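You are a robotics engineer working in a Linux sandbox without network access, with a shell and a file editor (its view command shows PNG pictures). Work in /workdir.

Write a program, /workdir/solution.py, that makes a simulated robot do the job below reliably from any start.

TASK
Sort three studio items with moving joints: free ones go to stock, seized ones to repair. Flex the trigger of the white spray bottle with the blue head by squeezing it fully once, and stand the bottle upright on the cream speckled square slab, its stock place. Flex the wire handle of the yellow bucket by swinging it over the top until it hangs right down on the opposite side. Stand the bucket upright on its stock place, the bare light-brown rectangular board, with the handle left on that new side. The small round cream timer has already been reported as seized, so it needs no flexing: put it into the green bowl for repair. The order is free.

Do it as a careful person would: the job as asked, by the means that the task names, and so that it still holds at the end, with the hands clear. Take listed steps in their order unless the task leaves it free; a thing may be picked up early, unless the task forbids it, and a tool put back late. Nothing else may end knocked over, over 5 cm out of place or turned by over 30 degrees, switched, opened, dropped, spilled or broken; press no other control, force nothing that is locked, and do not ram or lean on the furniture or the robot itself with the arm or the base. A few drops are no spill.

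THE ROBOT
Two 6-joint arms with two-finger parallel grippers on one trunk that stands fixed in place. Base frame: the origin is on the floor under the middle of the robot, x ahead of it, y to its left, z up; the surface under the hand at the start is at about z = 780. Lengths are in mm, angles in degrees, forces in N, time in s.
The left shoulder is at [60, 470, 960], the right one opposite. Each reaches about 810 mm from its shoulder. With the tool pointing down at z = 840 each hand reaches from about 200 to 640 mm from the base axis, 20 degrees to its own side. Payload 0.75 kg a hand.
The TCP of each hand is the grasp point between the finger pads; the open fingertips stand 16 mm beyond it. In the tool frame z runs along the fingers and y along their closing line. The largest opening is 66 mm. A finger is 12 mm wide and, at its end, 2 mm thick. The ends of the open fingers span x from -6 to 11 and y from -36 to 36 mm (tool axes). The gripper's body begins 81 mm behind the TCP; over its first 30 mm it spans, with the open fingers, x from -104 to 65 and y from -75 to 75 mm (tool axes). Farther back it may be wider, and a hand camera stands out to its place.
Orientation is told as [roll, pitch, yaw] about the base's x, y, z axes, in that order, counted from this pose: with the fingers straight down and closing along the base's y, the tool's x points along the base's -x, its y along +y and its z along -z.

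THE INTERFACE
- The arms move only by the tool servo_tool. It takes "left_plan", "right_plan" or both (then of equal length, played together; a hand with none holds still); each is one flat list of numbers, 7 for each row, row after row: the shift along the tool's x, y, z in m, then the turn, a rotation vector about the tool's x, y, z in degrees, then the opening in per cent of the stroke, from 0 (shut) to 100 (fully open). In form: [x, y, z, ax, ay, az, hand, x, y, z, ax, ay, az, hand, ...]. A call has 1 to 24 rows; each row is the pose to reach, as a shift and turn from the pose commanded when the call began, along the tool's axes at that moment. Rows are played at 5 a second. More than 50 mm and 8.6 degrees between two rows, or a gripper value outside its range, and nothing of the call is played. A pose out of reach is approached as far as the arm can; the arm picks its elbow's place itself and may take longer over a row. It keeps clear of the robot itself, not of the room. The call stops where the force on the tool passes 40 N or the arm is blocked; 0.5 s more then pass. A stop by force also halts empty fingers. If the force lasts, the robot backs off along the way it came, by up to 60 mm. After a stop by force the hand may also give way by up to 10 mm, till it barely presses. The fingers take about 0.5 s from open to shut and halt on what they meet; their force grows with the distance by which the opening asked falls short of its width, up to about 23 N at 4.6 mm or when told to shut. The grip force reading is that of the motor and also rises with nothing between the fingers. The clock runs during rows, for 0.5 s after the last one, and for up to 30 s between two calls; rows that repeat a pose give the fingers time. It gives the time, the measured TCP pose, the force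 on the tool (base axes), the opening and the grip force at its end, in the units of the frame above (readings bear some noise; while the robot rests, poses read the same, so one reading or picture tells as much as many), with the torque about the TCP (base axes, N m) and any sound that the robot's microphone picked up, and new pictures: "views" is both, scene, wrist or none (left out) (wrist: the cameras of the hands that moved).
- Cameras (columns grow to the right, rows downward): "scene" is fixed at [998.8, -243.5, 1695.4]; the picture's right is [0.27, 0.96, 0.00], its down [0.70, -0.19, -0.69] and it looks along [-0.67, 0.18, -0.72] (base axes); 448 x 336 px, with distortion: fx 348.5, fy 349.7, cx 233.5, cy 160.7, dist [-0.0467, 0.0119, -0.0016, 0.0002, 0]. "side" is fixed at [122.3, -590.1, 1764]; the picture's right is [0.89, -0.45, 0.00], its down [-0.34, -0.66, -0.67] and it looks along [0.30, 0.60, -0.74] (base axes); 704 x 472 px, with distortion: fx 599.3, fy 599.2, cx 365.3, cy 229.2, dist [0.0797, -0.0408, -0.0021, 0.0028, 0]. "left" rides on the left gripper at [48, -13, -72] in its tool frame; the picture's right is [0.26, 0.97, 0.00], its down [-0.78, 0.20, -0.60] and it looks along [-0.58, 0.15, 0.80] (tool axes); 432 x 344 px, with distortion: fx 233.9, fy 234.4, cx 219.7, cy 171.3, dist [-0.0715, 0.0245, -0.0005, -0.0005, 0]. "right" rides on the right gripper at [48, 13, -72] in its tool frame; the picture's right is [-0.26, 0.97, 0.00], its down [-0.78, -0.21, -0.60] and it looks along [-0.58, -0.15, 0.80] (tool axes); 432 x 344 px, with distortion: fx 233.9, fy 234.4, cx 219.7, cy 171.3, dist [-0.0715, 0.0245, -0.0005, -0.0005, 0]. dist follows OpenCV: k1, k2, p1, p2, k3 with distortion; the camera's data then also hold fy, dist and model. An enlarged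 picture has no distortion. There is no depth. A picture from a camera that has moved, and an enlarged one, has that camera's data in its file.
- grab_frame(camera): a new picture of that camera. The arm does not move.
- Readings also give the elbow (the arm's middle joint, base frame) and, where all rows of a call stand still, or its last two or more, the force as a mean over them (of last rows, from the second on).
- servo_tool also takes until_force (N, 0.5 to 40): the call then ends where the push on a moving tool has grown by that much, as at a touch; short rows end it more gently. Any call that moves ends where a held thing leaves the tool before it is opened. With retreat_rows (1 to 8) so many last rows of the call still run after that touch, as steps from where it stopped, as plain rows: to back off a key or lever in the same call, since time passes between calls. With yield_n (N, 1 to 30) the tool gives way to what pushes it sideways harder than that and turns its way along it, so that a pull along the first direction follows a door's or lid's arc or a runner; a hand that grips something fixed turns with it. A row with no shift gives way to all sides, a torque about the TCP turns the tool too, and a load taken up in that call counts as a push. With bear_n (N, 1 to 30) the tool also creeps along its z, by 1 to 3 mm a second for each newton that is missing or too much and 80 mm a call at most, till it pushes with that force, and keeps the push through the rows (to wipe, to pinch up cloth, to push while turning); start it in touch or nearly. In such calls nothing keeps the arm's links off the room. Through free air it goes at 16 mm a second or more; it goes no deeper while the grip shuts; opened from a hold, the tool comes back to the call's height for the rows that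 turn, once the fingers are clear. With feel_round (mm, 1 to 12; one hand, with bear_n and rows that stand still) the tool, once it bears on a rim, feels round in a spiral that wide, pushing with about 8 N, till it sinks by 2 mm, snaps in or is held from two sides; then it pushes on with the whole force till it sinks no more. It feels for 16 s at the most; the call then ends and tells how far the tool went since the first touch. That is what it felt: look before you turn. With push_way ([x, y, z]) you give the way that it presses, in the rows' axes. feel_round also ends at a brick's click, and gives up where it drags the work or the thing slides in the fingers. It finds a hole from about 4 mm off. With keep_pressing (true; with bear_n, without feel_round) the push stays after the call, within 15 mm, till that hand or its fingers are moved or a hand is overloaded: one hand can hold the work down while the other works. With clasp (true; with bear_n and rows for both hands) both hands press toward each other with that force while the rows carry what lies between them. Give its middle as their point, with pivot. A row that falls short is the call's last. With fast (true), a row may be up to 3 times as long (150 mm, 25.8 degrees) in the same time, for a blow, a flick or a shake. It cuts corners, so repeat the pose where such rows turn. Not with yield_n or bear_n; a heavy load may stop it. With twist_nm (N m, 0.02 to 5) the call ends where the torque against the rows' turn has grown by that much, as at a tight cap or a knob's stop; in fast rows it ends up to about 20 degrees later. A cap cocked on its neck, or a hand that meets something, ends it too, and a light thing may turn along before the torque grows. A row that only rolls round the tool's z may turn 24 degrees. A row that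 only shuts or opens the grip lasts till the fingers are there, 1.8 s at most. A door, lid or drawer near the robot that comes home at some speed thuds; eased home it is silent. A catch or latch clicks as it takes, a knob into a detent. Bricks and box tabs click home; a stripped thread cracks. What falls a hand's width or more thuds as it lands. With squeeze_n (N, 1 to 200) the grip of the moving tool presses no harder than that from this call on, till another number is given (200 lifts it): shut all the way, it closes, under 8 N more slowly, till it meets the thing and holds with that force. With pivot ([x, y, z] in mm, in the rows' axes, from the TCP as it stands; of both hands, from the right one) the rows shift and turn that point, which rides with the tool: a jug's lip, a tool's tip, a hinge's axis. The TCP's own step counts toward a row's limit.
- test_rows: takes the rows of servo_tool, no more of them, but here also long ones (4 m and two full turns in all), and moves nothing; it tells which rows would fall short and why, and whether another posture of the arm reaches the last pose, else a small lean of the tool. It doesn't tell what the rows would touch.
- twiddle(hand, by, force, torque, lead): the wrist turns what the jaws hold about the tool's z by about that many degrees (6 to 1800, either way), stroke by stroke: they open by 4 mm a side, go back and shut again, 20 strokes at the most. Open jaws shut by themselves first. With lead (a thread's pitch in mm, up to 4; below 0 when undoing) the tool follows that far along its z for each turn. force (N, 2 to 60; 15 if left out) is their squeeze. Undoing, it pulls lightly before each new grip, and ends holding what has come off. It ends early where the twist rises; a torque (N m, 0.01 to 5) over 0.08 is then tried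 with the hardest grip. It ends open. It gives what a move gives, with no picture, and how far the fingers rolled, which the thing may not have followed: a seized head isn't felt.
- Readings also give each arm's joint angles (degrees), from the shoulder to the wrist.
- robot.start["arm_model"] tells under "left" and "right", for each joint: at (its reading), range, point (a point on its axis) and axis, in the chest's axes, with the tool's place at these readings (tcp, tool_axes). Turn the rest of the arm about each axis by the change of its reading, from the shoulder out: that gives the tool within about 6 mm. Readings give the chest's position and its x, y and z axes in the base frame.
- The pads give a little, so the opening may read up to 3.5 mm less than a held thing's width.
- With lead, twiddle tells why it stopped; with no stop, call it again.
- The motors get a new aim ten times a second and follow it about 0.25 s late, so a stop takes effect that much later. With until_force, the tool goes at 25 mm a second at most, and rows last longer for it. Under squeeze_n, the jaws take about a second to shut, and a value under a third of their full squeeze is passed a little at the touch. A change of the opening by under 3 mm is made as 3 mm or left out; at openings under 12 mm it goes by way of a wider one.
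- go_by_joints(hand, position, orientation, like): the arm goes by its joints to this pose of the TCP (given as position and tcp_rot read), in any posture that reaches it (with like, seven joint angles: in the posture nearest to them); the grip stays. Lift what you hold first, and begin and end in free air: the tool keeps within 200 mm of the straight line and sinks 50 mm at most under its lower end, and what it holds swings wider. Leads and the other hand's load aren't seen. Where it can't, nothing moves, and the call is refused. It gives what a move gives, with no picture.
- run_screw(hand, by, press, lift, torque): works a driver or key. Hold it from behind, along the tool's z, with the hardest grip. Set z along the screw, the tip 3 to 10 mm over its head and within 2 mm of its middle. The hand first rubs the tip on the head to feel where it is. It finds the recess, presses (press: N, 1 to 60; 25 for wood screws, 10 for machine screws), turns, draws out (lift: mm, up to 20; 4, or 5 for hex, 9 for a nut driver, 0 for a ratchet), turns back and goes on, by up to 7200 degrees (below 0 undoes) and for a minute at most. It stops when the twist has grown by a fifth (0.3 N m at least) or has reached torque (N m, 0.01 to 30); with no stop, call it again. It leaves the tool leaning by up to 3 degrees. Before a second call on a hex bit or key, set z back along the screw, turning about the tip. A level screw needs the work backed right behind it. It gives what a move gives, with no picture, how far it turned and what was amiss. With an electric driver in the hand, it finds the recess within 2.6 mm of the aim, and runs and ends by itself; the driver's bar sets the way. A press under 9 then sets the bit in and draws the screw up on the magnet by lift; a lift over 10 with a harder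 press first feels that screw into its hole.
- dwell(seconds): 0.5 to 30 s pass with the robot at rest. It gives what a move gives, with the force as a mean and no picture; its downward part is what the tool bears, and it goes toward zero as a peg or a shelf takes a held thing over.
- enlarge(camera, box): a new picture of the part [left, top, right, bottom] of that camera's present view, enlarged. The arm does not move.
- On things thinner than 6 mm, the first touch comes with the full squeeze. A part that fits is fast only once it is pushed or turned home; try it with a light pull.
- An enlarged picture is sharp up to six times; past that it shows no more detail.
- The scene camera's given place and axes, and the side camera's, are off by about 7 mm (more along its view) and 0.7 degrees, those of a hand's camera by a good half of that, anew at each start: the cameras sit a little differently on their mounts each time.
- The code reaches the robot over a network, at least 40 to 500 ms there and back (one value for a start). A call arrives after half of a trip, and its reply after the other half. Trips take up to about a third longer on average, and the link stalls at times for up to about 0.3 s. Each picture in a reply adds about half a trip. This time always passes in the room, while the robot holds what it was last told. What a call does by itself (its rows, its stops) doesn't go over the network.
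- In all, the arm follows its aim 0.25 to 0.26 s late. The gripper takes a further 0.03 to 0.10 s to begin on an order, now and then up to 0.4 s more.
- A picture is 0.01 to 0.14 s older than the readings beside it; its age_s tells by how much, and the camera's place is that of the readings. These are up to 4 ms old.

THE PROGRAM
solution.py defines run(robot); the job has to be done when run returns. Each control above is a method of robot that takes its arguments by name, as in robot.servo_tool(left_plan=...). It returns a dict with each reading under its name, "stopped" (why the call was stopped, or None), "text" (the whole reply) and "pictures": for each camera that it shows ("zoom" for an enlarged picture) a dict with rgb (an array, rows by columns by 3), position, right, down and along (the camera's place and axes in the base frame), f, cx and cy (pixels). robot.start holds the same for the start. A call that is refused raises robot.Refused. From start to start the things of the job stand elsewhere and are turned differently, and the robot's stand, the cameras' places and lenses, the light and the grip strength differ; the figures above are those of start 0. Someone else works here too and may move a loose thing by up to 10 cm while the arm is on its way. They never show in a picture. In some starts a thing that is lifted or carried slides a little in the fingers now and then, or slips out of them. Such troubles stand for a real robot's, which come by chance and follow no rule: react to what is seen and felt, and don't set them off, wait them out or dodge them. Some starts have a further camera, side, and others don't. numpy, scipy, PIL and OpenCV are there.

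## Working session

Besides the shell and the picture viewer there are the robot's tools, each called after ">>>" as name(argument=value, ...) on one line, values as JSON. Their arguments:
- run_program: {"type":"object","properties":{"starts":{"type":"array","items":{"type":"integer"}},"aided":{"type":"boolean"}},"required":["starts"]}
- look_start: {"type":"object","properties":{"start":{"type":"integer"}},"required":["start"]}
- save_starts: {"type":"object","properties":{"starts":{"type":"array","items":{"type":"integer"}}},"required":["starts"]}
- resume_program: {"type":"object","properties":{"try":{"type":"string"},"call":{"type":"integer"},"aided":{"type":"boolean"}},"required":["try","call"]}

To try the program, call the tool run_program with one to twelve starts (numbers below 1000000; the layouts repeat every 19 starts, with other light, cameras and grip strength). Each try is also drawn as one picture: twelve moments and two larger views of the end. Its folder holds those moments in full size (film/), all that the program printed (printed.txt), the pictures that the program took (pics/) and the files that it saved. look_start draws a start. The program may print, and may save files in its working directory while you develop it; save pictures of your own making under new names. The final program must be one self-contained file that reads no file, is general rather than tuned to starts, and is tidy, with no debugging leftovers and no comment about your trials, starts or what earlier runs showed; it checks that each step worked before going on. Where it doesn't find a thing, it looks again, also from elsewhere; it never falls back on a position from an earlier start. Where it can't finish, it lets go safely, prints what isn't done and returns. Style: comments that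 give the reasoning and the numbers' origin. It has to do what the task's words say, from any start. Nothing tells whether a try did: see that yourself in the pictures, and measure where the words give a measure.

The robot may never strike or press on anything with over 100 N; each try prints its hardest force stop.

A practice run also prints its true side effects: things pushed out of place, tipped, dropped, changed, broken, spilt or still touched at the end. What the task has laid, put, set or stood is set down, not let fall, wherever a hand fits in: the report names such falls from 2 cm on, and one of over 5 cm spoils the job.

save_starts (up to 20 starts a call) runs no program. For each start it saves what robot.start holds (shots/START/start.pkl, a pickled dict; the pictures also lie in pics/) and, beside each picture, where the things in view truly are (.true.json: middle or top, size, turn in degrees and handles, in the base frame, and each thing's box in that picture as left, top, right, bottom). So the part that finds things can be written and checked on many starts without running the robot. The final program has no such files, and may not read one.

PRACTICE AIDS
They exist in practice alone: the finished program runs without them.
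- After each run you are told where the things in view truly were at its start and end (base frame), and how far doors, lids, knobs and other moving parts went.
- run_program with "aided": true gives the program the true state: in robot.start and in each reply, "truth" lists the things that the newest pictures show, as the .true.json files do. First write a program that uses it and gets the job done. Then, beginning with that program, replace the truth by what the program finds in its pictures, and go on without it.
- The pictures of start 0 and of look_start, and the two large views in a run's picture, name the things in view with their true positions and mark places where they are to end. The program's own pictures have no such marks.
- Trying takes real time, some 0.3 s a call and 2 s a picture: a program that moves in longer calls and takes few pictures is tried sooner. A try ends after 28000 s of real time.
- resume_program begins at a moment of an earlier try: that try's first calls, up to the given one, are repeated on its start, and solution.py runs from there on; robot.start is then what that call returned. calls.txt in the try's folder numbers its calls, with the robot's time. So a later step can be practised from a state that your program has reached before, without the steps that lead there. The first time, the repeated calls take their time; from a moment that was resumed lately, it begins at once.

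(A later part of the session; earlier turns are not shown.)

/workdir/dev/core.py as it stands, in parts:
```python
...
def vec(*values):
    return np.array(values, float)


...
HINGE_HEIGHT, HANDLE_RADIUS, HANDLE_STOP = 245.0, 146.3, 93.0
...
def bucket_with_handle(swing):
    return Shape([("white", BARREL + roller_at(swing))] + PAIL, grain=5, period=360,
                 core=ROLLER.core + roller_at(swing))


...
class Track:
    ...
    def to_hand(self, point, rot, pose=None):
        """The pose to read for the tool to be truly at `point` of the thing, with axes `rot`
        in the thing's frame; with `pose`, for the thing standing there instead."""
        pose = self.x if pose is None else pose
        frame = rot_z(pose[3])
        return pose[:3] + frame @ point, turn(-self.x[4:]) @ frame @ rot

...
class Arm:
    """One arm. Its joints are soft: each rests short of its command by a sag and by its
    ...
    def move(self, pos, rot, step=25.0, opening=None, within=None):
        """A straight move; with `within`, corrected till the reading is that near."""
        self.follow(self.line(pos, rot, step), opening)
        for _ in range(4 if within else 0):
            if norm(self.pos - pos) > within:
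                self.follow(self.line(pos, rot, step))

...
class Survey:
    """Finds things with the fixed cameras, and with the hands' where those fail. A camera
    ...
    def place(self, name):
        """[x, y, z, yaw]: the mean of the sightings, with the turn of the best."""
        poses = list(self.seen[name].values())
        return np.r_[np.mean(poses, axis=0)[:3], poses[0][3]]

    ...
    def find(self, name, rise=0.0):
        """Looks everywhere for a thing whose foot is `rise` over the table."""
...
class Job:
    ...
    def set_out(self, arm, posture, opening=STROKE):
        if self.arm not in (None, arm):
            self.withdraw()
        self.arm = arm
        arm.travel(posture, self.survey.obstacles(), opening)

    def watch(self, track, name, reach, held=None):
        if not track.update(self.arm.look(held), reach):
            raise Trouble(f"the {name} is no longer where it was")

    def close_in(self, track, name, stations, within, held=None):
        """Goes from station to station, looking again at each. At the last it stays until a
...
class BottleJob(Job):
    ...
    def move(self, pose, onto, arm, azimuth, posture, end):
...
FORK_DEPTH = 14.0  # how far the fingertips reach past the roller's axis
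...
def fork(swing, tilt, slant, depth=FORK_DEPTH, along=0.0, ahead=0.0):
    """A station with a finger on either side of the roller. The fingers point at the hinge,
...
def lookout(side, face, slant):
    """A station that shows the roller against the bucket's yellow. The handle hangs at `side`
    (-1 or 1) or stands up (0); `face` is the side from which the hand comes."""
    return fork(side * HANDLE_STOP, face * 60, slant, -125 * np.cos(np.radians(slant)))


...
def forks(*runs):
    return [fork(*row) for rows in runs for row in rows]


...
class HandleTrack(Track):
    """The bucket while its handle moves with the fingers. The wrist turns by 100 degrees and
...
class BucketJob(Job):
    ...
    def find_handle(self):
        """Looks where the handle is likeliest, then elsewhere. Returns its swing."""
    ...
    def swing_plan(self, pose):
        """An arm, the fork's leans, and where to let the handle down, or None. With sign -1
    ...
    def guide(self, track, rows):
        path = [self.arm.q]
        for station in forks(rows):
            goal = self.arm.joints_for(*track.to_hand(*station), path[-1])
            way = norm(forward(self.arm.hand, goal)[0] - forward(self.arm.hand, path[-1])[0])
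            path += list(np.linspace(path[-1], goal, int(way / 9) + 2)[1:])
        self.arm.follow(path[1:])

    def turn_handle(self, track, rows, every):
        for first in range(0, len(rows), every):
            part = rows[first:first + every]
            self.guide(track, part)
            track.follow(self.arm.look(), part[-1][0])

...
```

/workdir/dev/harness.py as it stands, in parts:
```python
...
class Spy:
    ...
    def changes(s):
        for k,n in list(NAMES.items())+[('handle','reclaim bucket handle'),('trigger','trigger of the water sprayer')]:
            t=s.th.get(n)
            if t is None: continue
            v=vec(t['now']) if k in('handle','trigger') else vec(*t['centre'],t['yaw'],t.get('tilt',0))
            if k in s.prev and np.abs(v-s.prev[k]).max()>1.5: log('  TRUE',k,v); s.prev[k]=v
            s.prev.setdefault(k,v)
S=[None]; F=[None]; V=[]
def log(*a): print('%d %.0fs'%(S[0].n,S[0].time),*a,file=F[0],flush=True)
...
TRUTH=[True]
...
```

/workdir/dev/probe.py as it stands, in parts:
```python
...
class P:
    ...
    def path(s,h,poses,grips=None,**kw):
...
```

View /workdir/dev/m.png

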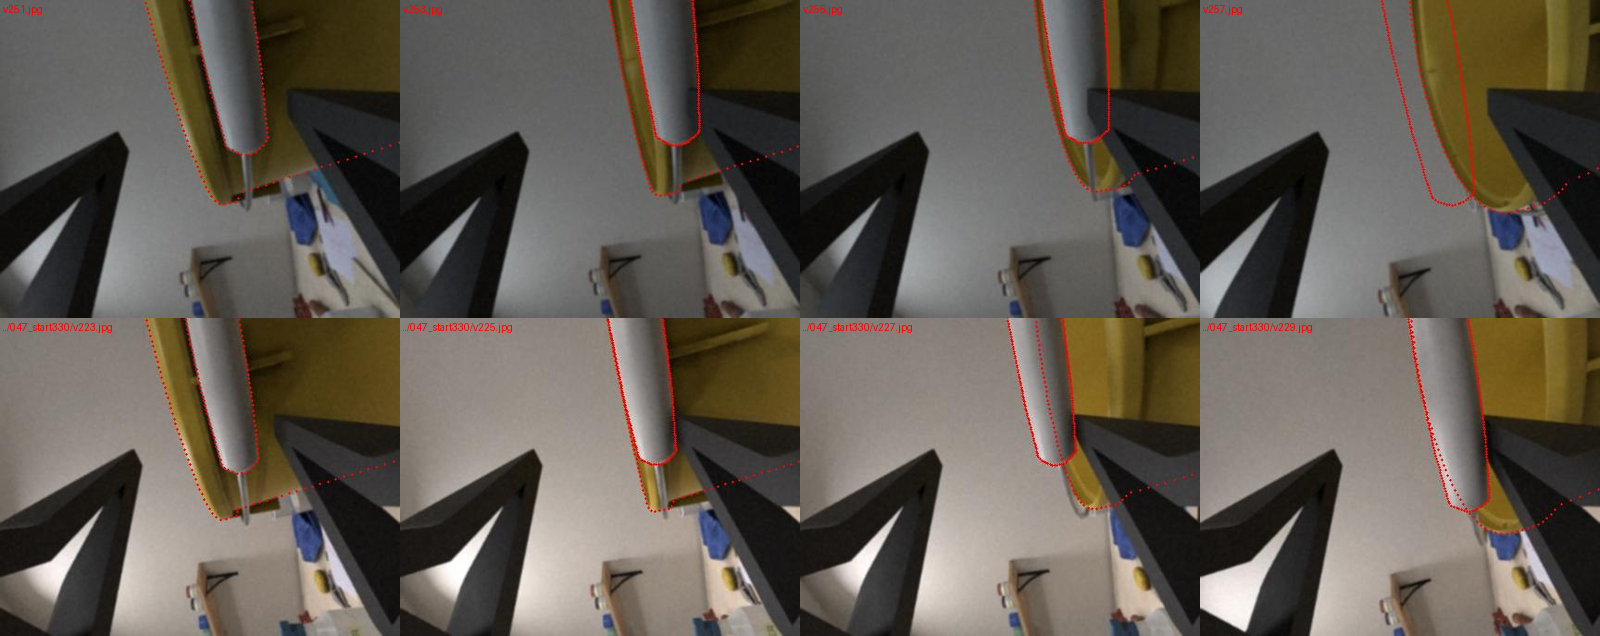

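```bash
cd /workdir/dev; cat > e_depth.py <<'E'
import sys; sys.path.insert(0,'/workdir/dev')
import harness,core
from harness import *
def entering2(side,face,slant,d):
    stop, level, end = side * HANDLE_STOP, side * 90, -28 * np.sign(slant)
    looks = [(stop, level, slant, depth, end, -15 * side) for depth in (-58, -25, -14, d)]
    lift = [(side * swing, level, slant, d, end, -23 * side) for swing in np.linspace(91, 72, 10)]
    return looks, lift + [(side * 68, side * 80, slant, FORK_DEPTH, end / 2, -23 * side),(side * 60, side * 65, slant, FORK_DEPTH, 0, -5 * side)]
def go(robot,cases):
    S[0]=r=Spy(robot); F[0]=open('log.txt','w'); harness.TRUTH[0]=False
    arms={h:Arm(r,h) for h in('left','right')}; sv=Survey(r,arms)
    for n in('bucket','board'): sv.find(n)
    job=BucketJob(arms,sv); sv.seen['spot']=sv.seen['bucket']; swing=job.find_handle()
    arm,posture,start,sign,slant,tilt,goal,twist=job.swing_plan(np.r_[sv.place('bucket')[:3],job.yaw])
    def st():
        r.grab_frame(camera=arm.hand); t=r.th['reclaim bucket']; return vec(*t['centre'][:2],t.get('tilt',0),r.th['reclaim bucket handle']['now'])
    out=[arm.hand,slant,'eye',arm.eye.pos-arm.eye.told[0]]; side=face=-sign
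    job.set_out(arm,posture); track=HandleTrack(bucket_with_handle(sign*swing),start)
    try:
      for k,d in enumerate(cases):
        log('CASE',d); job.watch(track,'bucket',54)
        looks,lift=entering2(side,face,slant,d)
        job.close_in(track,'bucket',forks(looks[:-1]),1.2); b0=st()*(1,1,0,0)
        arm.move(*track.to_hand(*fork(*looks[-1])),step=6,within=1.2); job.watch(track,'bucket',8)
        o=[]
        for rows,e in((lift[:5],5),(lift[5:10],5),(lift[10:],1)):
            job.turn_handle(track,rows,e); b=st()-b0; o.append('(%d,%d t%d h%.0f)'%tuple(b))
            if b[2]>4: job.guide(track,lift[:lift.index(rows[-1])][::-1]); break
        else: job.guide(track,[lift[-2],lift[-3]])
        out.append(f'\n d{d} '+' '.join(o))
        arm.move(arm.pos-50*arm.rot[:,2],arm.rot,step=8)
        arm.move(*track.to_hand(*lookout(side,face,slant)))
        track=HandleTrack(track.shape,track.x[:4])
    except Trouble as e: out.append(str(e))
    print(*out); pickle.dump((S[0].start,S[0].pics),open('spy.pkl','wb'))
E
cat > ../solution.py <<'E'
import sys; sys.path.insert(0,'/workdir/dev')
from e_depth import go
def run(robot): go(robot,[1,3,-1,-3,5,7,9])
E
```

```text
(no output)
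```

>>> run_program(starts=[324,330,325,327], aided=true)

```text
start 324: the program ran to its end; ended at 271 s after 188 calls; force stops 0; side effects: none; picture: runs/052_start324/film.png
truly, at the start (base frame, mm): kitchen timer middle [324.0, 93.0, 797.0], turned -142.0 degrees; scrap bowl middle [335.0, 275.0, 806.0], turned -120.0 degrees; reclaim bucket handle middle [347.0, -390.0, 1018.0], turned to 93.0 degrees (shut 93.0, open -93.0); trigger of the water sprayer middle [570.0, -58.0, 939.0], turned to -0.0 degrees (shut 0.0, open 22.0); water sprayer middle [570.0, -87.0, 882.0], turned -90.0 degrees; kiln shelf middle [540.0, 174.0, 785.0], turned -171.0 degrees; reclaim bucket middle [480.0, -390.0, 912.0], turned -90.0 degrees; spare board middle [400.0, -130.0, 783.0], turned -90.0 degrees
truly, at the end (base frame, mm): kitchen timer middle [324.0, 93.0, 797.0], turned -142.0 degrees; scrap bowl middle [335.0, 275.0, 806.0], turned -120.0 degrees; reclaim bucket handle middle [280.0, -401.0, 1018.0], turned to 93.0 degrees (shut 93.0, open -93.0); trigger of the water sprayer middle [570.0, -58.0, 939.0], turned to -0.0 degrees (shut 0.0, open 22.0); water sprayer middle [570.0, -87.0, 882.0], turned -90.0 degrees; kiln shelf middle [540.0, 174.0, 785.0], turned -171.0 degrees; reclaim bucket middle [413.0, -394.0, 912.0], turned -87.0 degrees; spare board middle [400.0, -130.0, 783.0], turned -90.0 degrees
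truly, parts that move: reclaim bucket handle turns from 93 (shut) to -93 (open) degrees: 93 at the start, 64.6 to 93 on the way, 93 at the end; trigger of the water sprayer turns from 0 (shut) to 22 (open) degrees: -0 at the start, -0 to -0 on the way, -0 at the end
right -15 eye [-4.  -3.3  6. ] 
 d1 (0,0 t0 h83) (1,0 t0 h71) (1,-2 t0 h65) 
 d3 (0,0 t0 h83) (0,0 t0 h70) (-1,-3 t0 h65) 
 d-1 (1,-1 t0 h85) (4,0 t0 h74) (25,-10 t0 h93) 
 d-3 (0,0 t0 h93) (0,0 t0 h93) (0,0 t0 h93) 
 d5 (0,0 t0 h83) (0,0 t0 h70) (0,-4 t0 h66) 
 d7 (0,0 t0 h83) (0,0 t0 h71) (0,-6 t0 h65) 
 d9 (0,0 t0 h83) (0,0 t0 h70) (1,-4 t0 h65)

start 330: the program ran to its end; ended at 192 s after 198 calls; force stops 0; side effects: none; picture: runs/052_start330/film.png
truly, at the start (base frame, mm): kitchen timer middle [390.0, 110.0, 797.0], turned -169.0 degrees; scrap bowl middle [387.0, 283.0, 806.0], turned 55.0 degrees; reclaim bucket handle middle [397.0, -340.0, 1018.0], turned to 93.0 degrees (shut 93.0, open -93.0); trigger of the water sprayer middle [624.0, -41.0, 939.0], turned to -0.0 degrees (shut 0.0, open 22.0); water sprayer middle [624.0, -70.0, 882.0], turned -90.0 degrees; kiln shelf middle [605.0, 189.0, 785.0], turned 8.0 degrees; reclaim bucket middle [530.0, -340.0, 912.0], turned -90.0 degrees; spare board middle [450.0, -80.0, 783.0], turned -90.0 degrees
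truly, at the end (base frame, mm): kitchen timer middle [390.0, 110.0, 797.0], turned -169.0 degrees; scrap bowl middle [387.0, 283.0, 806.0], turned 55.0 degrees; reclaim bucket handle middle [317.0, -326.0, 1018.0], turned to 93.0 degrees (shut 93.0, open -93.0); trigger of the water sprayer middle [624.0, -41.0, 939.0], turned to -0.0 degrees (shut 0.0, open 22.0); water sprayer middle [624.0, -70.0, 882.0], turned -90.0 degrees; kiln shelf middle [605.0, 189.0, 785.0], turned 8.0 degrees; reclaim bucket middle [449.0, -336.0, 912.0], turned -95.0 degrees; spare board middle [450.0, -80.0, 783.0], turned -90.0 degrees
truly, parts that move: reclaim bucket handle turns from 93 (shut) to -93 (open) degrees: 93 at the start, 65.7 to 93 on the way, 93 at the end; trigger of the water sprayer turns from 0 (shut) to 22 (open) degrees: -0 at the start, -0 to -0 on the way, -0 at the end
right -15 eye [ 2.2  0.2 -2.8] 
 d1 (0,0 t0 h84) (0,0 t0 h72) (-1,-2 t0 h66) 
 d3 (0,0 t0 h84) (0,0 t0 h72) (-1,-3 t0 h66) 
 d-1 (0,1 t0 h84) (0,0 t0 h71) (-1,-1 t0 h66) 
 d-3 (0,0 t0 h83) (0,0 t0 h72) (-1,-2 t0 h66) 
 d5 (0,0 t0 h83) (0,0 t0 h72) (1,-2 t0 h66) 
 d7 (0,1 t0 h84) (3,0 t0 h73) (2,-3 t0 h67) 
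 d9 (0,0 t0 h84) (5,-1 t0 h72) (4,-4 t0 h68)

start 325: the program ran to its end; ended at 19 s after 16 calls; force stops 0; side effects: none; picture: runs/052_start325/film.png
truly, at the start (base frame, mm): kitchen timer middle [314.0, 222.0, 797.0], turned -2.0 degrees; scrap bowl middle [294.0, 439.0, 806.0], turned 96.0 degrees; reclaim bucket handle middle [297.0, -240.0, 1018.0], turned to 93.0 degrees (shut 93.0, open -93.0); trigger of the water sprayer middle [520.0, 92.0, 939.0], turned to -0.0 degrees (shut 0.0, open 22.0); water sprayer middle [520.0, 63.0, 882.0], turned -90.0 degrees; kiln shelf middle [491.0, 291.0, 785.0], turned 70.0 degrees; reclaim bucket middle [430.0, -240.0, 912.0], turned -90.0 degrees; spare board middle [350.0, 20.0, 783.0], turned -90.0 degrees; dial middle [314.0, 222.0, 828.0], turned to 0.0 degrees (shut 0.0, open 355.0); pat of clay middle [553.0, -496.0, 800.0], turned -2.0 degrees; pat of clay middle [553.0, -400.0, 800.0], turned -90.0 degrees
truly, at the end (base frame, mm): kitchen timer middle [314.0, 222.0, 797.0], turned -2.0 degrees; scrap bowl middle [294.0, 439.0, 806.0], turned 96.0 degrees; reclaim bucket handle middle [252.0, -288.0, 1018.0], turned to 93.0 degrees (shut 93.0, open -93.0); trigger of the water sprayer middle [520.0, 92.0, 939.0], turned to -0.0 degrees (shut 0.0, open 22.0); water sprayer middle [520.0, 63.0, 882.0], turned -90.0 degrees; kiln shelf middle [491.0, 291.0, 785.0], turned 70.0 degrees; reclaim bucket middle [383.0, -313.0, 912.0], turned -101.0 degrees; spare board middle [350.0, 20.0, 783.0], turned -90.0 degrees; dial middle [314.0, 222.0, 828.0], turned to 0.0 degrees (shut 0.0, open 355.0); pat of clay middle [553.0, -400.0, 800.0], turned -90.0 degrees
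truly, parts that move: reclaim bucket handle turns from 93 (shut) to -93 (open) degrees: 93 at the start, 93 to 93 on the way, 93 at the end; trigger of the water sprayer turns from 0 (shut) to 22 (open) degrees: -0 at the start, -0 to -0 on the way, -0 at the end; dial turns from 0 (shut) to 355 (open) degrees: 0 at the start, 0 to 0 on the way, 0 at the end
right -15 eye [ 1.7  4.6 -2.7] the bucket is no longer where it was

start 327: the program ran to its end; ended at 236 s after 196 calls; force stops 0; side effects: none; picture: runs/052_start327/film.png
truly, at the start (base frame, mm): kitchen timer middle [393.0, 163.0, 797.0], turned -102.0 degrees; scrap bowl middle [353.0, 393.0, 806.0], turned -71.0 degrees; reclaim bucket handle middle [347.0, -290.0, 1018.0], turned to 93.0 degrees (shut 93.0, open -93.0); trigger of the water sprayer middle [570.0, 42.0, 939.0], turned to -0.0 degrees (shut 0.0, open 22.0); water sprayer middle [570.0, 13.0, 882.0], turned -90.0 degrees; kiln shelf middle [545.0, 250.0, 785.0], turned -4.0 degrees; reclaim bucket middle [480.0, -290.0, 912.0], turned -90.0 degrees; spare board middle [400.0, -30.0, 783.0], turned -90.0 degrees
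truly, at the end (base frame, mm): kitchen timer middle [393.0, 163.0, 797.0], turned -102.0 degrees; scrap bowl middle [353.0, 393.0, 806.0], turned -71.0 degrees; reclaim bucket handle middle [298.0, -275.0, 1018.0], turned to 93.0 degrees (shut 93.0, open -93.0); trigger of the water sprayer middle [570.0, 42.0, 939.0], turned to -0.0 degrees (shut 0.0, open 22.0); water sprayer middle [570.0, 13.0, 882.0], turned -90.0 degrees; kiln shelf middle [545.0, 250.0, 785.0], turned -4.0 degrees; reclaim bucket middle [430.0, -290.0, 912.0], turned -96.0 degrees; spare board middle [400.0, -30.0, 783.0], turned -90.0 degrees
truly, parts that move: reclaim bucket handle turns from 93 (shut) to -93 (open) degrees: 93 at the start, 65.5 to 93 on the way, 93 at the end; trigger of the water sprayer turns from 0 (shut) to 22 (open) degrees: -0 at the start, -0 to -0 on the way, -0 at the end
right -15 eye [-3.8  4.   0.5] 
 d1 (0,0 t0 h84) (0,0 t0 h71) (-1,-3 t0 h66) 
 d3 (0,0 t0 h83) (0,0 t0 h71) (0,-3 t0 h66) 
 d-1 (0,0 t0 h82) (0,0 t0 h72) (0,-3 t0 h66) 
 d-3 (0,0 t0 h83) (1,1 t0 h72) (1,-2 t0 h66) 
 d5 (0,0 t0 h82) (0,0 t0 h71) (-1,-3 t0 h66) 
 d7 (0,0 t0 h83) (1,0 t0 h71) (-1,-3 t0 h66) 
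 d9 (0,0 t0 h83) (4,0 t0 h71) (2,-4 t0 h67)
```

```bash
cd /workdir; ls; wc -l dev/parts/*.py; cat dev/build.sh; cat dev/stub.py
```

```text
dev
pics
runs
shots
solution.py
start0
    9 dev/parts/00_head.py
   99 dev/parts/10_geom.py
   99 dev/parts/20_shapes.py
  270 dev/parts/30_vision.py
  100 dev/parts/40_track.py
  206 dev/parts/50_arm.py
  146 dev/parts/60_survey.py
  123 dev/parts/70_job.py
   86 dev/parts/72_timer.py
  199 dev/parts/74_bottle.py
  331 dev/parts/76_bucket.py
   31 dev/parts/90_run.py
 1699 total
cat /workdir/dev/parts/*.py > /workdir/dev/core.py
import sys; sys.path.insert(0,'/workdir/dev')
from harness import run
```

```bash
cd /workdir; cat dev/parts/76_bucket.py
```

```text
# ----------------------------------------------------------------------------------------
# The bucket: its handle is raised in the loose fork of the fingers, pinched at the top for
# the carry, and let down on the other side once the bucket stands on the board. Where the
# handle is out of reach, or is to stay as it hangs, the bucket is carried by its rim.
# ----------------------------------------------------------------------------------------

ROLLER_WIDTH, FORK_OPENING = 18.0, 30.0  # the width reads less behind the fingertips
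RIM_WIDTH = 6.5
CARRY_HEIGHT = 32.0  # clears the board when the arm sags by 20 mm more; a slip falls little
FORK_DEPTH = 14.0  # how far the fingertips reach past the roller's axis
# Leaning along the roller gives the arm reach; more than this brings the camera to the wire.
TOP_SLANT = 46.0
SLANTS = (-15, -35, -55, 15, 35, 50)  # at the start; those below 0 give the camera its best view


def fork(swing, tilt, slant, depth=FORK_DEPTH, along=0.0, ahead=0.0):
    """A station with a finger on either side of the roller. The fingers point at the hinge,
    as for a swing of `tilt`, but lean by `slant` along the roller. `along` shifts them along
    it and `ahead` the way it swings. The middle of a pad lies 4 mm off the TCP."""
    tangent, axis, radial = rot_y(tilt).T
    cos, sin = np.cos(np.radians(slant)), np.sin(np.radians(slant))
    z = sin * axis - cos * radial
    rot = np.stack([np.cross(z, tangent), -tangent, z], 1)
    return roller_at(swing) + along * axis + ahead * tangent + rot @ (-4.15, 0, depth / cos - 16), rot


def lookout(side, face, slant):
    """A station that shows the roller against the bucket's yellow. The handle hangs at `side`
    (-1 or 1) or stands up (0); `face` is the side from which the hand comes."""
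    return fork(side * HANDLE_STOP, face * 60, slant, -125 * np.cos(np.radians(slant)))


def entering(side, face, slant):
    """Rows (the arguments of fork) that get the roller between the open fingers: those from
    which the bucket is watched, and the rest."""
    if not side:
        return [(0, face * 65, slant, depth) for depth in (-58, -25, -14, -1)], [(0, face * 65, slant)]
    # A hanging handle is too near the wall for the fork. One fingertip lifts it past the rim,
    # toward the roller's end, where the wall curves away and leaves 5 mm more room.
    stop, level, end = side * HANDLE_STOP, side * 90, -28 * np.sign(slant)
    looks = [(stop, level, slant, depth, end, -15 * side) for depth in (-58, -25, -14, -1)]
    lift = [(side * swing, level, slant, -1, end, -23 * side) for swing in np.linspace(91, 72, 10)]
    return looks, lift + [(side * 68, side * 80, slant, FORK_DEPTH, end / 2, -23 * side),
                          (side * 60, side * 65, slant, FORK_DEPTH, 0, -5 * side)]


def raising(side, face, slant, tilt):
    """Rows of (swing, tilt, slant) up to the top."""
    return np.linspace((side * 60, face * 65, slant), (0, tilt, TOP_SLANT), 19)[1:]


def lowering(side, tilt):
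    """Rows of (swing, tilt, slant) down to where the lower finger nears the rim."""
    return np.linspace((0, tilt, TOP_SLANT), (side * 65, side * 58, TOP_SLANT), 19)[1:]


def leaving(side):
    """The lower finger sinks on while it slides out from under the roller."""
    return np.linspace((side * 66, side * 59, TOP_SLANT, 12), (side * 78, side * 66, TOP_SLANT, -30), 10)


def forks(*runs):
    return [fork(*row) for rows in runs for row in rows]


def at_rim(roll):
    """Stations for pinching the rim at -x from above, along the wall, which leans by 6.7 degrees."""
    return [(vec(-102 - 0.117 * z, 0, z), aim(0, 83.3, roll)) for z in (380, 330, 295, 236)]


def match_handle(view, placed, pose, side):
    """(score, yaw, swing) of the roller's best match, within 60 degrees of the pose's turn."""
    found, moves = [(0, 0, 0)], np.mgrid[-9:10:3, 0:1, -9:10:3].reshape(3, -1).T.astype(float)
    for yaw, swing in itertools.product(pose[3] + np.arange(-60, 61, 3),
                                        [side * HANDLE_STOP] if side else (-8, -4, 0, 4, 8)):
        rot, shift = placed(np.r_[pose[:3], yaw, pose[4:]])
        roller = shift + rot @ roller_at(swing)
        if side * rot[:, 0] @ roller <= 0:  # else it is behind the bucket
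            found.append((sweep(view, ROLLER, rot, roller, moves @ rot.T, 3).max(), yaw, swing))
    return max(found)


class HandleTrack(Track):
    """The bucket while its handle moves with the fingers. The wrist turns by 100 degrees and
    more meanwhile, and the readings' error changes by more than the fork is deep."""

    def follow(self, view, swing, along=4):
        """Refines the track by the roller, which tells nothing along its swing, and the rim."""
        self.drift(view)
        seen = self.seen_by(view)

        def placed(x):
            rot, shift = seen(x[:7])
            return rot @ rot_y(x[7]), shift + rot @ roller_at(x[7])

        mean, found = np.r_[self.x, swing], []
        rot, shift = placed(mean)
        moves = np.mgrid[-12:12.1:1.2, 0:1, -12:12.1:1.2].reshape(3, -1).T
        for y in range(-along, along + 1, 4):
            if (shift + rot @ (0, y, 0))[2] > 60:  # any nearer, and its end would be at the lens
                score = sweep(view, ROLLER, rot, shift + rot @ (0, y, 0), moves @ rot.T, 1.3)
                score -= 0.005 * abs(moves[:, 2]) + 0.002 * abs(y)
                found.append((score.max(), *moves[np.argmax(score)] + (0, y, 0)))
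        score, ahead, y, out = max(found, default=(0, 0, 0, 0))
        start = mean + np.r_[rot_z(self.yaw) @ rot_y(swing) @ (0, y, out), 0, 0, 0, 0,
                             np.degrees(ahead / HANDLE_RADIUS)]
        x, cov, self.support = fit(view, ROLLER, placed, start, mean, block_diag(self.cov, 30**2), 1.5)
        if score + self.support > 0.85:
            self.x, self.cov = x[:7], cov[:7, :7]
        x, cov, support = fit(view, BUCKET, seen, self.x, self.x, self.cov, 6)
        if support > 0.25:
            self.x, self.cov = x, cov


class BucketJob(Job):
    title = "bucket handle swung over and bucket on the board"
    # The bucket's turn is told so that its handle started on side -1 and is to end on side 1.
    yaw, side = None, -1
    pinches = 0
    # The two places known to be free for it, and their heights; "spot" is where it first stood.
    levels = {"board": BOARD_TOP, "spot": 0.0}

    def attempt(self):
        survey = self.survey
        for _ in range(5):
            survey.confirm("board")
            survey.find("bucket")
            survey.seen.setdefault("spot", survey.seen["bucket"])
            if norm(survey.way("bucket", "board")) < 100:
                survey.find("bucket", BOARD_TOP)
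            swing = self.find_handle()
            if self.side == 1 and self.on_board():
                return self.withdraw()
            pose = np.r_[survey.place("bucket")[:3], self.yaw]
            plan = self.side != 1 and self.swing_plan(pose)
            if plan:
                self.swing_over(swing, *plan)
            else:
                self.carry_by_rim(*self.rim_plan(pose))
            self.withdraw()
        raise Trouble("the bucket is not in the middle of the board")

    def on_board(self):
        """Its foot is 102 mm in radius; the board reaches 120 and 140 mm from its middle."""
        off = self.survey.way("bucket", "board") @ rot_z(self.survey.place("board")[3])
        return abs(off[0]) < 16 and abs(off[1]) < 26

    def stood_on(self, goal, yaw):
        return np.r_[self.survey.place(goal)[:2], TABLE_Z + self.levels[goal], yaw]

    def find_handle(self):
        """Looks where the handle is likeliest, then elsewhere. Returns its swing."""
        if self.yaw is None:
            places = [(-1, yaw) for yaw in (0, 80, -80, 180)]
        else:
            places = [(side, self.yaw) for side in sorted((1, -1, 0), key=lambda side: side != self.side)]
        for side, yaw in places:
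            for view, pose, placed in self.views_of_handle(side, yaw):
                score, seen_yaw, swing = match_handle(view, placed, pose, side)
                if score > 0.62:  # the roller scores 0.7 and more, chance fits up to 0.6
                    self.yaw, self.side = seen_yaw, side
                    self.survey.raised = None if side else seen_yaw
                    return swing
        if self.side == -1:
            self.yaw = None
        raise Trouble("the bucket's handle is not to be seen")

    def views_of_handle(self, side, yaw):
        """Pictures that would show the handle at `side`, with the bucket's pose in each."""
        if side == 1:  # it hangs away from the robot, where the hands see it badly
            for zoom, pose in self.survey.close_ups(BUCKET, "bucket"):
                yield zoom, np.r_[pose[:3], yaw], standing(zoom)
        place = self.survey.place("bucket")[:3]
        for slant, arm, sign, face in itertools.product(
                SLANTS, self.arms_by_distance(place), (1, -1), [side] if side else (-1, 1)):
            station = lookout(sign * side, sign * face, slant)
            pose = placed_at(np.r_[place, yaw + 90 - 90 * sign], [station])
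            path = postures_for(arm.hand, pose, SPARES[1], self.survey.obstacles())
            if path:
                self.set_out(arm, path[0])
                track, view = Track(BUCKET, np.r_[place, yaw]), arm.look()
                if not track.update(view, 60):
                    raise Trouble("the bucket is no longer where it was")
                yield view, np.r_[track.pos, yaw, track.x[4:]], Track.seen_by(view)
                return

    def swing_plan(self, pose):
        """An arm, the fork's leans, and where to let the handle down, or None. With sign -1
        all stations are taken in the bucket's frame turned half round. The board's far side
        is at the end of the arm's reach, so the bucket is turned a little on the way."""
        obstacles = self.survey.obstacles(but="bucket")
        for goal, spare, arm, sign, slant, tilt in itertools.product(
                self.levels, SPARES, self.arms_by_distance(pose), (1, -1), SLANTS, (-35, 35)):
            side, start = sign * self.side, pose + (0, 0, 0, 90 - 90 * sign)
            face = side or np.sign(tilt)
            looks, lift = entering(side, face, slant)
            top = [fork(0, tilt, TOP_SLANT)]
            up = placed_at(start, [lookout(side, face, slant)]
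                           + forks(looks, lift[::3], raising(side, face, slant, tilt)[::3]) + top)
            postures = postures_for(arm.hand, up, spare, obstacles)
            if not postures:
                continue
            down, options = top + forks(lowering(sign, tilt)[::3], leaving(sign)[::3]), []
            for twist in range(-60, 61, 5):
                end = self.stood_on(goal, start[3] + twist)
                way = [placed_at(p + (0, 0, CARRY_HEIGHT, 0), top)[0] for p in between(start, end)]
                path = postures_for(arm.hand, way + placed_at(end, down), spare, obstacles)
                if path and postures_for(arm.hand, up + way, spare, obstacles):
                    # Wanted: the elbow well bent, and then the least turn.
                    options.append((min(60, *(q[2] for q in path)) - 0.1 * abs(twist), twist))
            if options:
                return arm, postures[0], start, sign, slant, tilt, goal, max(options)[1]
        return None

    def rim_plan(self, pose):
        """A carry to the board or, with the handle still to be swung, to where that can be
        done. The pinch is on the half of the rim that is free of the wire, and each time a
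        finger's width or two from the last, which may have met one of the wall's ribs."""
        obstacles = self.survey.obstacles(but="bucket")
        free_side = 180 * (self.side == -1) + (0, 10, -10)[self.pinches % 3]
        self.pinches += 1
        for spare, goal, twist in itertools.product(SPARES[1:], ["board"] if self.side == 1 else self.levels,
                                                    (0, -25, 25, -50, 50, -80, 80)):
            for arm, aside, roll in itertools.product(self.arms_by_distance(pose),
                                                      (0, 30, -30, 55, -55), (90, -90)):
                start = pose + (0, 0, 0, free_side + aside)
                end, stations = self.stood_on(goal, start[3] + twist), at_rim(roll)
                way = [placed_at(p + (0, 0, CARRY_HEIGHT, 0), stations)[-1] for p in between(start, end)]
                path = postures_for(arm.hand, placed_at(start, stations) + way
                                    + placed_at(end, stations[:1:-1]), spare, obstacles)
                if path:
                    if self.side == 1 or self.swing_plan(self.stood_on(goal, pose[3] + twist)):
                        return arm, path[0], start, stations, goal, twist
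                    break
        raise Trouble("no arm can take the bucket to the board")

    def swing_over(self, swing, arm, posture, start, sign, slant, tilt, goal, twist):
        side = sign * self.side
        face = side or np.sign(tilt)
        self.set_out(arm, posture)
        track = HandleTrack(bucket_with_handle(sign * swing), start)
        self.watch(track, "bucket", 54)
        looks, lift = entering(side, face, slant)
        self.close_in(track, "bucket", forks(looks[:-1]), 1.2)
        arm.move(*track.to_hand(*fork(*looks[-1])), step=6, within=1.2)
        self.watch(track, "bucket", 8)
        self.side = 0
        self.yaw = self.survey.raised = track.yaw + 90 - 90 * sign
        self.turn_handle(track, lift[:-2], 5)
        self.turn_handle(track, lift[-2:], 1)
        arm.fingers(FORK_OPENING)
        self.turn_handle(track, raising(side, face, slant, tilt), 2)
        top = fork(0, tilt, TOP_SLANT)
        for _ in range(2):
            arm.move(*track.to_hand(*top), step=6, within=2)
            track.follow(arm.look(), 0)
        self.stand_on(goal, twist, track, top, "handle")
        self.let_go(FORK_OPENING)
        track.cov = track.cov + np.diag([12, 12, 3, 2, 0, 0, 0]) ** 2
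        track.follow(arm.look(), 0, along=32)
        self.turn_handle(track, lowering(sign, tilt), 2)
        self.guide(track, leaving(sign))
        self.side = 1
        arm.move(arm.pos - 40 * arm.rot[:, 2], arm.rot)

    def guide(self, track, rows):
        path = [self.arm.q]
        for station in forks(rows):
            goal = self.arm.joints_for(*track.to_hand(*station), path[-1])
            way = norm(forward(self.arm.hand, goal)[0] - forward(self.arm.hand, path[-1])[0])
            path += list(np.linspace(path[-1], goal, int(way / 9) + 2)[1:])
        self.arm.follow(path[1:])

    def turn_handle(self, track, rows, every):
        for first in range(0, len(rows), every):
            part = rows[first:first + every]
            self.guide(track, part)
            track.follow(self.arm.look(), part[-1][0])

    def carry_by_rim(self, arm, posture, start, stations, goal, twist):
        self.set_out(arm, posture)
        track = Track(BUCKET, start)
        self.watch(track, "bucket", 54)
        self.close_in(track, "bucket", stations[1:-1], 3.0)
        self.stand_on(goal, twist, track, stations[-1], "rim")
        self.let_go(STROKE)

    def stand_on(self, goal, twist, track, grip, part):
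        """Pinches handle or rim at the station `grip`, and stands the bucket on the goal."""
        arm, survey = self.arm, self.survey
        survey.confirm("board")
        under = survey.place("bucket")[2] - TABLE_Z
        arm.move(*track.to_hand(*grip), step=8, within=2)
        if part == "handle":
            self.pick_up(part, ROLLER_WIDTH, CARRY_HEIGHT - under)
        else:  # held by one side, it sags by 5 degrees: the hand lifts more, and tips back
            self.pick_up(part, RIM_WIDTH, CARRY_HEIGHT - under + 12)
            grip = (grip[0], rot_y(-5) @ grip[1])
            self.carry(arm.pos, track.to_hand(*grip)[1], step=5)
        track.x[:4] += np.r_[survey.way("bucket", goal) + (self.levels[goal] - under) * UP, twist]
        self.yaw += twist / 2  # the best guess, should it slip out on the way
        pos, rot = track.to_hand(*grip)
        self.carry(np.r_[pos[:2], arm.pos[2]], rot, step=11)
        self.yaw += twist / 2
        if survey.raised is not None:
            survey.raised = self.yaw
        survey.seen["bucket"] = {"hand": self.stood_on(goal, self.yaw)}
        self.hang_plumb(goal, track, grip, rot_z(track.yaw)[:, 1] * (part == "handle"))
        self.set_down(track.to_hand(*grip)[0][2])

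    def hang_plumb(self, goal, track, grip, hinge):
        """The pads hold the bucket at whatever lean the hand has taken on, and 5 degrees put
        the foot 35 mm aside. So the hand is set right by what the fixed cameras see."""
        arm = self.arm
        for _ in range(3):
            arm.robot.dwell(seconds=1.5)  # the bucket stops swinging
            self.survey.confirm("board")
            seen = self.survey.hanging(BUCKET, goal, CARRY_HEIGHT)
            if seen is None:
                return
            off, lean = seen
            lean -= (lean @ hinge) * hinge  # about the hinge it hangs freely
            off += np.cross(np.radians(lean), rot_z(track.yaw) @ grip[0]) * (1, 1, 0)
            if norm(off) < 6 and norm(lean) < 1.5:
                return
            track.x[:3] -= off
            track.x[4:] += lean
            pos, rot = track.to_hand(*grip)
            self.carry(np.r_[pos[:2], arm.pos[2]], rot, step=6)
```

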